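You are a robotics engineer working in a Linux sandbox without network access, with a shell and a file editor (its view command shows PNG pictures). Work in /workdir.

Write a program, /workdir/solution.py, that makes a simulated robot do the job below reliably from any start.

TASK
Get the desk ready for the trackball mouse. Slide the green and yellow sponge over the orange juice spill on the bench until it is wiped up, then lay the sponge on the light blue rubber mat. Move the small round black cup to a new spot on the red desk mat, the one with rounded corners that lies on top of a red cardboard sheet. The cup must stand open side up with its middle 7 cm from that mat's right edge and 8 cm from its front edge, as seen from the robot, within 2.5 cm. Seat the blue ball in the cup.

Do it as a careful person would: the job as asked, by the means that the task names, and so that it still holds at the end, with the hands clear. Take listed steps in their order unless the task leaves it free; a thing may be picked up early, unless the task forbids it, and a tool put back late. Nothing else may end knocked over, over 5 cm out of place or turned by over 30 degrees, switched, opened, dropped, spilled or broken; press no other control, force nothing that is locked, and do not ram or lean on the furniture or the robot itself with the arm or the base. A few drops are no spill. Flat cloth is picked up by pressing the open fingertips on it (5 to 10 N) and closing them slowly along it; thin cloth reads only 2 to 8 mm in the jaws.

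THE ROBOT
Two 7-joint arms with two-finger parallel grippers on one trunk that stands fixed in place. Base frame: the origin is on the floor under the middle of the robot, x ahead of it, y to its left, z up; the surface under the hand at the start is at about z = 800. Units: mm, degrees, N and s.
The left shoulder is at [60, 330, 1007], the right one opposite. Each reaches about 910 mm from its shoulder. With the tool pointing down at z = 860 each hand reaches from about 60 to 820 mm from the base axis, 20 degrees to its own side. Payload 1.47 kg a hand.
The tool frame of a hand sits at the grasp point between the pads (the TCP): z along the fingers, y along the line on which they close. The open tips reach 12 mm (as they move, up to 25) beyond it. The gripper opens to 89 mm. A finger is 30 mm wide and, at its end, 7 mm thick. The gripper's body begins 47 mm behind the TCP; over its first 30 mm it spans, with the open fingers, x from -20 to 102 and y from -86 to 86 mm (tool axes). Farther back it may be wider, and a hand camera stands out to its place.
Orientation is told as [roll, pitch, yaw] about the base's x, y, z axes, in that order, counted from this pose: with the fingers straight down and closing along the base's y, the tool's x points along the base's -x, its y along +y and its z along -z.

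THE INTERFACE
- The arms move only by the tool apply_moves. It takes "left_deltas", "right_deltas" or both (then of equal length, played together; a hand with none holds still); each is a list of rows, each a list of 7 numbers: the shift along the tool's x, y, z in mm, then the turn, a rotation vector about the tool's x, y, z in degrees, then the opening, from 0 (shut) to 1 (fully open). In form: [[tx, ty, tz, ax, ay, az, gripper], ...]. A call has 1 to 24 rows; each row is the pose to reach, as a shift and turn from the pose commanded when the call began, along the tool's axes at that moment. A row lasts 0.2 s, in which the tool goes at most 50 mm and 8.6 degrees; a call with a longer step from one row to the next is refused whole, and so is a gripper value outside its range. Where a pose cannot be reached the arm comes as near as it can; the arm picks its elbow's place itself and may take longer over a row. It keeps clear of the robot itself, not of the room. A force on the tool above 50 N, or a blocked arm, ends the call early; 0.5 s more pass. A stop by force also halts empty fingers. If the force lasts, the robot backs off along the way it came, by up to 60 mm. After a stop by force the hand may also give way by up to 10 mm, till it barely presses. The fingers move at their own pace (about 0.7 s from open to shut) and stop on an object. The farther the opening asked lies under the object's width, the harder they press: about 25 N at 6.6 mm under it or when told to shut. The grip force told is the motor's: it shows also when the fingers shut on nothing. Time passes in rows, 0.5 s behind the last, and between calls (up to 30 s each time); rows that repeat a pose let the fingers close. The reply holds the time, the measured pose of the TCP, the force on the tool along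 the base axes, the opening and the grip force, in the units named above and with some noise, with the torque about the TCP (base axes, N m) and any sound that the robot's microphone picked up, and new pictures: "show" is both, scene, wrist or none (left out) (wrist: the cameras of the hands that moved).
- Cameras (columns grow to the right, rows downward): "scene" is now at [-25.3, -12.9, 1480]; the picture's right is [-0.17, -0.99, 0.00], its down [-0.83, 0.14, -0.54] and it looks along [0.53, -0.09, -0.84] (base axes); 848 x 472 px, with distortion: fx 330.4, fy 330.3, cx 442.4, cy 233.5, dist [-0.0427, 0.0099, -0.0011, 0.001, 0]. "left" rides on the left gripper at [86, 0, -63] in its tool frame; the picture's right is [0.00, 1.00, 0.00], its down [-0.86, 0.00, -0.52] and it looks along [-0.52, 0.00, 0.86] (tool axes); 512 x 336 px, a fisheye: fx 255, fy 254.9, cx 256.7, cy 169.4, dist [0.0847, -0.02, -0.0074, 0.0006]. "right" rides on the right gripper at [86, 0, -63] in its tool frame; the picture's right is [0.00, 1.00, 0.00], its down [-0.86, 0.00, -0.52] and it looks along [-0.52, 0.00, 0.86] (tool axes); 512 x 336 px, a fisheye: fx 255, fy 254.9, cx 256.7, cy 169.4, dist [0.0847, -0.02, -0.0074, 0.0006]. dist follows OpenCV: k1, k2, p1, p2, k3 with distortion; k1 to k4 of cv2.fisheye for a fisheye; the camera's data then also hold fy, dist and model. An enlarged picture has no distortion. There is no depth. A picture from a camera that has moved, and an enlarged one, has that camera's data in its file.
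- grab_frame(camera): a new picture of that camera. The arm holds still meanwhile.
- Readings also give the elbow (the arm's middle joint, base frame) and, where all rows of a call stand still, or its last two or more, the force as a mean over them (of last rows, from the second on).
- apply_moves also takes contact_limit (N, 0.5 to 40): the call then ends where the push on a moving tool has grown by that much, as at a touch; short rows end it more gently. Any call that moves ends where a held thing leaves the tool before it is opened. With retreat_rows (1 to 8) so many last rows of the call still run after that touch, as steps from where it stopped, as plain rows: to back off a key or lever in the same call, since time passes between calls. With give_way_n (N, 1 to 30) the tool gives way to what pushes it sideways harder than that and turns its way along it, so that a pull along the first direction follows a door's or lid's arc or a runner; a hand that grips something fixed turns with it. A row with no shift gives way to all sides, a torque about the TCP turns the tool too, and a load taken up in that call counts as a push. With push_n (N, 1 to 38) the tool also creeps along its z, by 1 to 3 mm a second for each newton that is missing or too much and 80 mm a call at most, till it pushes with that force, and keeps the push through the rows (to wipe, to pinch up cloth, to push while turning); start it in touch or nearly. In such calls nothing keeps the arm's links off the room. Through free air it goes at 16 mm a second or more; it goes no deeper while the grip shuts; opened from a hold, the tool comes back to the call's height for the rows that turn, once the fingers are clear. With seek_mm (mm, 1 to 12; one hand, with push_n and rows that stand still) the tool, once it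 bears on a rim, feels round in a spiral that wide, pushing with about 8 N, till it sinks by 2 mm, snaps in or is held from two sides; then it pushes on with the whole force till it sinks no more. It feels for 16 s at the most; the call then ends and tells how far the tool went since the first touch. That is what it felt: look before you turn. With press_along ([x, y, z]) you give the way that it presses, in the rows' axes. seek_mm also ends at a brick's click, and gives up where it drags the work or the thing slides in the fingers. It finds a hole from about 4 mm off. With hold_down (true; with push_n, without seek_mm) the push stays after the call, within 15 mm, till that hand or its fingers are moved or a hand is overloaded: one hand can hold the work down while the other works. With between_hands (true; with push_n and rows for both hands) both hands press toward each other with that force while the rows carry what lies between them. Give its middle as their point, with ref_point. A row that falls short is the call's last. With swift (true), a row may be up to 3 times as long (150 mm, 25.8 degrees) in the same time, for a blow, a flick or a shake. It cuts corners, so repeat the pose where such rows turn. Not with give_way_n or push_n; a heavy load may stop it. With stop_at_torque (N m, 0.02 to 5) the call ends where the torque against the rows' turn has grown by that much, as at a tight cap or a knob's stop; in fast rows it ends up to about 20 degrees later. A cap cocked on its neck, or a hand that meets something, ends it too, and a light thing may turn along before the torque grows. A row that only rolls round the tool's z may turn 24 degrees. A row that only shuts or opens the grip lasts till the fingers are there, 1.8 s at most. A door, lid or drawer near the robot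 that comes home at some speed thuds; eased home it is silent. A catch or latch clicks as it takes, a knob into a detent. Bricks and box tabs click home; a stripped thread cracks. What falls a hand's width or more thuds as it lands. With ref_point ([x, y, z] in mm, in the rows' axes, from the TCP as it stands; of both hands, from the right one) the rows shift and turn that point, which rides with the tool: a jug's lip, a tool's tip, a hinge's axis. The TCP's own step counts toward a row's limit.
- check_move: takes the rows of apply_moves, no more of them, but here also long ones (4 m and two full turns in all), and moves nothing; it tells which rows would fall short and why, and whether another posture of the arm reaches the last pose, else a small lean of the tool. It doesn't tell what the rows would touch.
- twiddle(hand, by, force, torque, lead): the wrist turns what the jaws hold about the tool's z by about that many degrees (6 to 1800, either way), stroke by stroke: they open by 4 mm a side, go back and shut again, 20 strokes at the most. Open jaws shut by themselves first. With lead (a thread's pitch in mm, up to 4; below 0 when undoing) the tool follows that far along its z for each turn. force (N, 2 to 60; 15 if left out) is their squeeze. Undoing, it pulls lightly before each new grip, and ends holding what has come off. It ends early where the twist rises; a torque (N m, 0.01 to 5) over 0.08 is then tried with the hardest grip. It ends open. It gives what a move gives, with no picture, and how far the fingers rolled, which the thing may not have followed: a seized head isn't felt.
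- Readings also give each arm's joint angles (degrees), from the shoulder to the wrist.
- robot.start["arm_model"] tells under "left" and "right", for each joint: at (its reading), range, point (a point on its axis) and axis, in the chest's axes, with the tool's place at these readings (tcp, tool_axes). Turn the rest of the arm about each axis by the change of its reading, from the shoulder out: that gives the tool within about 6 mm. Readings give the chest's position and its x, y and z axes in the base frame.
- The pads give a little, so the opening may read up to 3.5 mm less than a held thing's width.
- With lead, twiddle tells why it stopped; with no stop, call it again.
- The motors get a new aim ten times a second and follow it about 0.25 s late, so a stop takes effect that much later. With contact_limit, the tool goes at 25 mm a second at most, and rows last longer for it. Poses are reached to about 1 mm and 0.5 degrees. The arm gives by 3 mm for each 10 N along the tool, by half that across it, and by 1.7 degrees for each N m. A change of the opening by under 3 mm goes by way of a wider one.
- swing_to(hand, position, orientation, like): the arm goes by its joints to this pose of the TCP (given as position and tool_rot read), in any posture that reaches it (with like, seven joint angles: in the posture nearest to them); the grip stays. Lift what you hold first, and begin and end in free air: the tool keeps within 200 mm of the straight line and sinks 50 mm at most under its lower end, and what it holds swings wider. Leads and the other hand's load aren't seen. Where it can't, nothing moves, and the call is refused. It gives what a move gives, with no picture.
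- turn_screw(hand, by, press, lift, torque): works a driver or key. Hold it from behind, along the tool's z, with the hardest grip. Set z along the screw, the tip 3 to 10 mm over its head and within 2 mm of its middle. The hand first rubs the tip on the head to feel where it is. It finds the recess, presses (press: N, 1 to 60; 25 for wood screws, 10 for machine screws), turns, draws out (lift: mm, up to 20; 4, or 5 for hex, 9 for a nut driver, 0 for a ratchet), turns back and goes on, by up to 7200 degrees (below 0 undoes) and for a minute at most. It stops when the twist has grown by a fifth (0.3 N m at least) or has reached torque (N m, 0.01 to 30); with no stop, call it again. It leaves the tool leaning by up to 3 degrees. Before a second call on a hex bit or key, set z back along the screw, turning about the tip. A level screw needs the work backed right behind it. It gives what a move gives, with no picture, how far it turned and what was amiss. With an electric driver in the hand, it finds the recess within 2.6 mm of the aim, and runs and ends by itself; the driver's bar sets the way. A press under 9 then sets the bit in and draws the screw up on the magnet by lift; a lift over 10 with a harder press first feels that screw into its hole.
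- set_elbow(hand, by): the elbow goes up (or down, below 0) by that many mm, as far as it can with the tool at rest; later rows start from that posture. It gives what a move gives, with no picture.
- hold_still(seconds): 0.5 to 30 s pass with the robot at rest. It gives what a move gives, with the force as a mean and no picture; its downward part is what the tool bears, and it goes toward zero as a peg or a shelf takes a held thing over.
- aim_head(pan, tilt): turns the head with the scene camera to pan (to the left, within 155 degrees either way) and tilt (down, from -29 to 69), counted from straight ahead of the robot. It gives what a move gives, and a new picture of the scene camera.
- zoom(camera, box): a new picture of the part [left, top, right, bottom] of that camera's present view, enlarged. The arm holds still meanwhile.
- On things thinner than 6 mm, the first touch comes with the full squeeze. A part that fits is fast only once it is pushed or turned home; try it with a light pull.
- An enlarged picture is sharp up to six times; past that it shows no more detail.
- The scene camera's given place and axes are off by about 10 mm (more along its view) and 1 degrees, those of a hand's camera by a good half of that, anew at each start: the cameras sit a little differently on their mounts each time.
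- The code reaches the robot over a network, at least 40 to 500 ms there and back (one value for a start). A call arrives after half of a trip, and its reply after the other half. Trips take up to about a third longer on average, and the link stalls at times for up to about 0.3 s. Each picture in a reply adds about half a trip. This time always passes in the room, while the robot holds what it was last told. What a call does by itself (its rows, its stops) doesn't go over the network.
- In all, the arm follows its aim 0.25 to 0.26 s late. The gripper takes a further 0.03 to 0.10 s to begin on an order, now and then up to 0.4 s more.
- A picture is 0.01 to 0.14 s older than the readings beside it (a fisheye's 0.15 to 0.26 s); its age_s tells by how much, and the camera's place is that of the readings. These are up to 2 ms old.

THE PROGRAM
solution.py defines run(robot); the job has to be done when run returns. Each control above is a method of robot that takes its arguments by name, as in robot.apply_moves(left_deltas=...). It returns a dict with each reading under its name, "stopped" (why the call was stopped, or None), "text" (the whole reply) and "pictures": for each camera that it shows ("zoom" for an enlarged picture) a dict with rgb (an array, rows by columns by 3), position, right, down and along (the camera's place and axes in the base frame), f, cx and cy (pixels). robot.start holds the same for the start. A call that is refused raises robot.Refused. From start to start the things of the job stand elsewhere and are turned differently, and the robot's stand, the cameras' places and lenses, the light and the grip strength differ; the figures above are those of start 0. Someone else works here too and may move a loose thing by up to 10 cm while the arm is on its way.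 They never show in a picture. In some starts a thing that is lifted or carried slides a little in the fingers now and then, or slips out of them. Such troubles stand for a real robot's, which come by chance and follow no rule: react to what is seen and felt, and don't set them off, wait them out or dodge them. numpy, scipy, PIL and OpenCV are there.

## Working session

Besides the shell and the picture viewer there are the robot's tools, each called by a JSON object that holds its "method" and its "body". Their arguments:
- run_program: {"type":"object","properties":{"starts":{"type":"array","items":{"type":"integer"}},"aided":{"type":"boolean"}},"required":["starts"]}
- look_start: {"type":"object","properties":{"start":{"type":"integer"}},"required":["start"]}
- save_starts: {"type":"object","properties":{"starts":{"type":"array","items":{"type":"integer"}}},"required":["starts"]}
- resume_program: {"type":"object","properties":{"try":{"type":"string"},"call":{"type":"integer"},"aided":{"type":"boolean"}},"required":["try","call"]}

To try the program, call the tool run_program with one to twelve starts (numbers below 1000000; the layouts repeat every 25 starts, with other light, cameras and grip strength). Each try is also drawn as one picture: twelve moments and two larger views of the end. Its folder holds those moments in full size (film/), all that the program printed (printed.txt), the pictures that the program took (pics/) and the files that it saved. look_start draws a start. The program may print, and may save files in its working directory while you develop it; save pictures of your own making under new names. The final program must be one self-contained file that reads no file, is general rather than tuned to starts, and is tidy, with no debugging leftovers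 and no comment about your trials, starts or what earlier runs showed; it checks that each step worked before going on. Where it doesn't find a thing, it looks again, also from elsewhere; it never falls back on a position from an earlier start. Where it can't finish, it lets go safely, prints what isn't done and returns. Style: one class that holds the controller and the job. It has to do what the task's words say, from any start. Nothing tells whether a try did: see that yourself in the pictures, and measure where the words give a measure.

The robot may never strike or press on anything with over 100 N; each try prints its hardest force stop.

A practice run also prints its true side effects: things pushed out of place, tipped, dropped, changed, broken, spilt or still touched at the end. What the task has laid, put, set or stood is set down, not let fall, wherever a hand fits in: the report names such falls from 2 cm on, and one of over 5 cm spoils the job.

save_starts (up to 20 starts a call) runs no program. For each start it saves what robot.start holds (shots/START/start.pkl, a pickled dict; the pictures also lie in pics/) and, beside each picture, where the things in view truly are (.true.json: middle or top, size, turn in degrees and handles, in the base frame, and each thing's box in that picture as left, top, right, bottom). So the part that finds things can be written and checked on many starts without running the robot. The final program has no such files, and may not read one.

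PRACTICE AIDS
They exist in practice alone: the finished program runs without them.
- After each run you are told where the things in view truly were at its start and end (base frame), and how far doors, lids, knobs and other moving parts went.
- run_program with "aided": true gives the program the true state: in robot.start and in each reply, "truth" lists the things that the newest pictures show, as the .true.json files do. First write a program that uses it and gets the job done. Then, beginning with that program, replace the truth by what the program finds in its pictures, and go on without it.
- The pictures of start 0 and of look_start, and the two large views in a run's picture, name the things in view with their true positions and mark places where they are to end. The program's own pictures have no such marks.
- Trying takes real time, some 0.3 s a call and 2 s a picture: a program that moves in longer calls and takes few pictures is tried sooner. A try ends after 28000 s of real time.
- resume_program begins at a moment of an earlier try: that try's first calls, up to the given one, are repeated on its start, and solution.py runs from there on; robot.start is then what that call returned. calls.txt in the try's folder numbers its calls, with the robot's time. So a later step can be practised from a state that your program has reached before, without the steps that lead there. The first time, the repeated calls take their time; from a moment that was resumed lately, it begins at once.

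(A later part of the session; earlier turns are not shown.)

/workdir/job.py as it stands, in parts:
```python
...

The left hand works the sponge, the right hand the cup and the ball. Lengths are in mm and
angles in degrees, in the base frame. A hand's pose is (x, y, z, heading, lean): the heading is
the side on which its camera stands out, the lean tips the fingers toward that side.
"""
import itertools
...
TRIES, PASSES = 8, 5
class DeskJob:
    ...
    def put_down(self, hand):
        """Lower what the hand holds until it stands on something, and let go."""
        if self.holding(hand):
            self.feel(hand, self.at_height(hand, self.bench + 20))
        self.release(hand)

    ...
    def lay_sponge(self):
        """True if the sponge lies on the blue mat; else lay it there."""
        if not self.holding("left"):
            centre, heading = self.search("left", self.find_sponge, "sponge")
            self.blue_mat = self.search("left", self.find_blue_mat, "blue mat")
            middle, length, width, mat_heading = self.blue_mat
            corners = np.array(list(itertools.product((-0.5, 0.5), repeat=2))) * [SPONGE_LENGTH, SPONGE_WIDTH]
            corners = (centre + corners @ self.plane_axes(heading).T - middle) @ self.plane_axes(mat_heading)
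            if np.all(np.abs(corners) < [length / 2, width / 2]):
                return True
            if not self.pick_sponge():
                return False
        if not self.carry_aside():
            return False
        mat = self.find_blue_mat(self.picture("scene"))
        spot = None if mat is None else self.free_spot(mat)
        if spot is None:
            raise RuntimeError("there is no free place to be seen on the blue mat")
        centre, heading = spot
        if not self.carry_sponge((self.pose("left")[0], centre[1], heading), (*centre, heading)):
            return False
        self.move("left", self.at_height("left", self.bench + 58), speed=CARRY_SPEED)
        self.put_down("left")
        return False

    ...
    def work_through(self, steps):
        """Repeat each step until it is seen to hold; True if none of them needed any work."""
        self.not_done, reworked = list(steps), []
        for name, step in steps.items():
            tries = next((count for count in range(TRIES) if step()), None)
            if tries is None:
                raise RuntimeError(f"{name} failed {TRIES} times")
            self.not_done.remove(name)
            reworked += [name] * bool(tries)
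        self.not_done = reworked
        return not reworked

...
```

```bash
cd /workdir && python3 - <<'EOF'
s=open('job.py').read()
def rep(a,b):
    global s
    assert s.count(a)==1,(s.count(a),a)
    s=s.replace(a,b)
rep('''        if spot is None:
            raise RuntimeError("there is no free place to be seen on the blue mat")
''','''        if spot is None:  # free the hand, so that the next try can look for the mat from elsewhere
            self.put_down("left")
            return False
''')
rep('''            tries = next((count for count in range(TRIES) if step()), None)
            if tries is None:
                raise RuntimeError(f"{name} failed {TRIES} times")
            self.not_done.remove(name)
            reworked += [name] * bool(tries)
''','''            if not step():
                reworked.append(name)
                if not any(step() for _ in range(TRIES)):
                    raise RuntimeError(f"{name} failed {TRIES} times")
            self.not_done.remove(name)
''')
rep('''The left hand works the sponge, the right hand the cup and the ball. Lengths are in mm and
angles in degrees, in the base frame. A hand's pose is (x, y, z, heading, lean): the heading is
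the side on which its camera stands out, the lean tips the fingers toward that side.
''','''The left hand works the sponge, the right hand the cup and the ball. Each step first looks whether
its result already holds and otherwise works toward it, so repeating a step both checks it and
makes up for a thing that was moved or has slipped.

Lengths are in mm and angles in degrees, in the base frame. A hand's pose is (x, y, z, heading,
lean): the heading is the side on which its camera stands out, the lean tips the fingers toward
that side.
''')
open('job.py','w').write(s)
EOF
cp job.py solution.py && python3 -c "import solution" && awk 'length>120{print FILENAME": "FNR": "length}' job.py; python3 - <<'EOF'
import ast,re
src=open('/workdir/solution.py').read(); t=ast.parse(src)
names=[n.id for n in ast.walk(t) if isinstance(n,ast.Name) and isinstance(n.ctx,ast.Store) and n.id.isupper()]
print('unused constants',[n for n in names if len(re.findall(r'\b'+n+r'\b',src))<2])
print('unused methods',[n.name for n in ast.walk(t) if isinstance(n,ast.FunctionDef) and len(re.findall(r'\b'+n.name+r'\b',src))<2])
print('attrs',sorted({n.attr for n in ast.walk(t) if isinstance(n,ast.Attribute) and isinstance(n.ctx,ast.Store)}))
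print(re.findall(r'.*(?:print|open)\(.*',src))
EOF
sed -n '/-- the cup and ball/,$p' solution.py
```

```text
unused constants []
unused methods ['__init__']
attrs ['bench', 'blue_mat', 'cup', 'gain', 'mount', 'mount_error', 'not_done', 'opening', 'red_mat', 'robot', 'spill', 'state']
['                print(f"The {hand} hand is not clear: {reason}")', '            print("All done.")', '            print(f"Not done: {\', \'.join(self.not_done)} ({reason}).")']
    # ------------------------------------------------------ the cup and ball

    def cup_goal(self):
        """Where the cup belongs, measured from the desk mat's edges with the hand's camera."""
        if self.red_mat is None:
            corner, heading = self.search("right", self.find_red_mat, "red desk mat")
            for offset in ((30, 70), (0, 140), (60, 20)):
                closer = self.find_red_mat(self.look_at("right", corner + offset, 280, lean=52), corner)
                if closer is not None and norm(closer[0] - corner) < 20:
                    corner, heading = closer
                    break
            self.red_mat = corner, heading
        corner, heading = self.red_mat
        return corner + self.plane_axes(heading) @ [CUP_FROM_FRONT, CUP_FROM_RIGHT]

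    def locate_cup(self):
        """Search the desk mat for the cup; its centre, and a picture of it from straight above."""
        corner, heading = self.red_mat
        stations = [corner + self.plane_axes(heading) @ offset
                    for offset in ((90, 200), (90, 50), (90, 380), (260, 130), (260, 340), (-90, 130), (-90, 340))]
        for station in ([] if self.cup is None else [self.cup]) + stations:
            view = self.look_at("right", station, 240)
            guess = self.find_cup(view)
            if guess is None:
                continue
            if norm(guess - station) > 25:
                view = self.look_at("right", guess, 240)
            guess = self.find_cup(view, guess, least=0.62)
            if guess is not None:
                self.cup = guess
                return guess, view
        raise RuntimeError("the cup is not to be seen")

    def roomy_heading(self, view, centre, radius, ground):
        """The heading at which the fingers have most room beside a round thing that rests at this height."""
        half, bearing = 90, self.bearing("right", centre)
        places, rgb = self.top_view(view, centre, half, ground)
        free = self.coloured(rgb, "red") | (norm(places - centre, axis=-1) < radius + 6)
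        on_bench = ground < RED_MAT_HEIGHT / 2
        if on_bench:
            free |= (rgb.min(-1) > 0.72 * rgb.max(-1)) & (np.abs(rgb.mean(-1) - 100) < 55)
        free = self.morph(free, cv2.MORPH_CLOSE, 5 if on_bench else 2)
        room = ndimage.distance_transform_edt(free) - ndimage.distance_transform_edt(~free)
        fingers = np.array(list(itertools.product(range(-15, 16, 5), (-radius - 10, radius + 10))))

        def merit(heading):
            cells = np.round(half + fingers @ self.plane_axes(heading).T).astype(int)
            return min(room[tuple(cells.T)].min(), 25) - abs(heading - bearing) / 15

        return max(bearing + np.arange(-90, 91, 3), key=merit)

    def pick_cup(self, centre, view, goal):
        """Take the cup from outside, with the fingertips just over the mat."""
        foot = self.bench + RED_MAT_HEIGHT
        heading = self.roomy_heading(view, centre, CUP_RADIUS, RED_MAT_HEIGHT)
        wide, narrow = 2 * CUP_RADIUS + 12, 2 * CUP_RADIUS + 6
        lean = self.easy_lean("right", lambda lean: [
            self.tip_pose(np.r_[place, foot + 40], heading, lean, wide) for place in (centre, goal)])
        self.grip("right", wide)
        hover = self.tip_pose(np.r_[centre, foot + CUP_HEIGHT + 16], heading, lean, wide)
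        if not (self.travel("right", hover) and self.move_exactly("right", hover)):
            return False
        seen = self.find_cup(self.picture("right"), centre, least=0.35)
        if seen is None or norm(seen - centre) > 4:
            return False
        if not self.feel("right", self.tip_pose(np.r_[centre, foot + 13], heading, lean, wide)):
            return False
        self.grip("right", narrow)
        tips = foot + 4 + FINGER_WIDTH / 2 * abs(np.sin(np.radians(lean)))
        self.feel("right", self.tip_pose(np.r_[centre, tips], heading, lean, narrow))
        self.grip("right", 2 * CUP_RADIUS - 9)
        if not (self.holding("right") and abs(self.state["right_grip_width"] - 2 * CUP_RADIUS + 1) < 4):
            self.release("right")
            return False
        return True

    def move_cup(self):
        """True if the cup stands in its place; else move it there."""
        goal = self.cup_goal()
        centre, view = self.locate_cup()
        if norm(centre - goal) < CUP_TOLERANCE:
            return True
        if not self.pick_cup(centre, view, goal):
            return False
        grasp = self.pose("right")
        lifted = grasp + [0, 0, 28, 0, 0]
        above = lifted + [*(goal - centre), 0, 0, 0]
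        if self.move("right", lifted, speed=CARRY_SPEED / 2) and self.move("right", above, speed=CARRY_SPEED):
            self.cup = goal
        self.put_down("right")
        return False

    def locate_ball(self):
        """The ball's centre where two lines of sight meet, and a picture of it from straight above."""
        centre = self.search("right", self.find_ball, "ball")
        for _ in range(5):
            aside = centre[:2] + self.plane_axes(self.bearing("right", centre)) @ [0, 80]
            views = [self.look_at("right", aside, 220, lean=6), self.look_at("right", centre, 220)]
            seen = [self.find_ball(view) for view in views]
            if any(point is None for point in seen):
                break
            rays = [point - view["origin"] for point, view in zip(seen, views)]
            reaches = np.linalg.lstsq(np.c_[rays[0], -rays[1]], views[1]["origin"] - views[0]["origin"], rcond=None)[0]
            ends = [view["origin"] + reach * ray for view, reach, ray in zip(views, reaches, rays)]
            height, centre = ends[1][2] - self.bench, seen[1]
            if norm(ends[0] - ends[1]) < 3 and height > BALL_RADIUS - 4:
                return (seen[1] if height < BALL_RADIUS + 3 else ends[1]), views[1]
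        return None, None

    def pick_ball(self):
        """Take the ball with the fingertips well under its middle; its centre, or None."""
        centre, view = self.locate_ball()
        if centre is None:
            return None
        height = centre[2] - self.bench
        heading = self.roomy_heading(view, centre[:2], BALL_RADIUS, height - BALL_RADIUS)
        lean = self.easy_lean("right", lambda lean: [self.tip_pose(centre, heading, lean, 2 * BALL_RADIUS)])
        along = self.tool_axes(heading, lean)[:, 2]
        tips = centre + (BALL_GRIP_DEPTH - FINGER_WIDTH / 2 * norm(along[:2])) * along
        grasp = self.tip_pose(tips, heading, lean, 2 * BALL_RADIUS)
        hover = grasp + [0, 0, 42, 0, 0]
        self.grip("right", 2 * BALL_RADIUS + 22)
        if not (self.travel("right", hover) and self.move_exactly("right", hover)):
            return None
        seen = self.find_ball(self.picture("right"), height)
        if seen is None or norm(seen - centre) > 4 or not self.feel("right", grasp):
            return None
        self.grip("right", 2 * BALL_RADIUS - 9)
        if not (self.holding("right") and abs(self.state["right_grip_width"] - 2 * BALL_RADIUS + 1) < 4):
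            self.release("right")
            return None
        return centre

    def deliver_ball(self, home):
        """Carry the ball low to the cup, from the front, and let it in; take it back if the cup has gone."""
        grasp, rim = self.pose("right"), self.bench + RED_MAT_HEIGHT + CUP_HEIGHT
        offset = (home - grasp[:3]) @ self.measured_axes("right") * [1, 0, 1]

        def holding_at(place, z, heading, lean):
            return np.r_[np.r_[place, z] - self.tool_axes(heading, lean) @ offset, heading, lean]

        heading, height = self.bearing("right", self.cup), rim + BALL_RADIUS + 14
        lean = self.easy_lean("right", lambda lean: [holding_at(self.cup, height, heading, lean)])
        run_up = home[:2] if abs(home[1] - self.cup[1]) < 60 else self.cup - [220, 0]
        way = [holding_at(home[:2], max(height, home[2] + 15), *grasp[3:]),
               holding_at(run_up, height, heading, grasp[4]),
               holding_at(self.cup - [60, 0], height, heading, lean)]
        if self.move("right", way[0], speed=CARRY_SPEED / 2) and self.move("right", *way[1:], speed=CARRY_SPEED):
            cup = self.find_cup(self.picture("right"), self.cup)
            if cup is None or norm(cup - self.cup_goal()) > CUP_TOLERANCE:
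                self.move("right", *way[1::-1], speed=CARRY_SPEED)
            elif self.move_exactly("right", holding_at(cup, height, heading, lean), speed=CARRY_SPEED):
                lowest = self.tip_pose(np.r_[cup, rim + 2.5], heading, lean, 2 * BALL_RADIUS)
                self.feel("right", self.at_height("right", lowest[2]))
                self.release("right")
                return
        self.put_down("right")

    def seat_ball(self):
        """True if the ball sits in the cup, and the cup in its place; else work toward that."""
        if not self.move_cup():
            return False
        ball = self.find_ball(self.picture("right"), RED_MAT_HEIGHT + CUP_HEIGHT - 1)
        if ball is not None and norm(ball[:2] - self.cup) < 6:
            return True
        home = self.pick_ball()
        if home is not None:
            self.deliver_ball(home)
        return False

    # --------------------------------------------------------------- the job

    def work_through(self, steps):
        """Repeat each step until it is seen to hold; True if none of them needed any work."""
        self.not_done, reworked = list(steps), []
        for name, step in steps.items():
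            if not step():
                reworked.append(name)
                if not any(step() for _ in range(TRIES)):
                    raise RuntimeError(f"{name} failed {TRIES} times")
            self.not_done.remove(name)
        self.not_done = reworked
        return not reworked

    def clear_hands(self):
        """Set down whatever is still held and take both hands away from the work."""
        for hand in SIDE:
            try:
                if self.holding(hand):
                    self.put_down(hand)
                self.park(hand)
            except (RuntimeError, self.robot.Refused) as reason:
                print(f"The {hand} hand is not clear: {reason}")

    def run(self):
        """Do the steps in their order, then go over them again until all of them hold."""
        steps = {"wiping up the spill": self.wipe_spill, "laying the sponge on the blue mat": self.lay_sponge,
                 "moving the cup": self.move_cup, "seating the ball": self.seat_ball}
        self.not_done = list(steps)
        try:
            self.calibrate()
            if not any(self.work_through(steps) for _ in range(PASSES)):
                raise RuntimeError("things do not stay as they were left")
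            print("All done.")
        except Exception as reason:  # whatever went wrong, the hands must still let go safely
            print(f"Not done: {', '.join(self.not_done)} ({reason}).")
        self.clear_hands()


def run(robot):
    DeskJob(robot).run()
```

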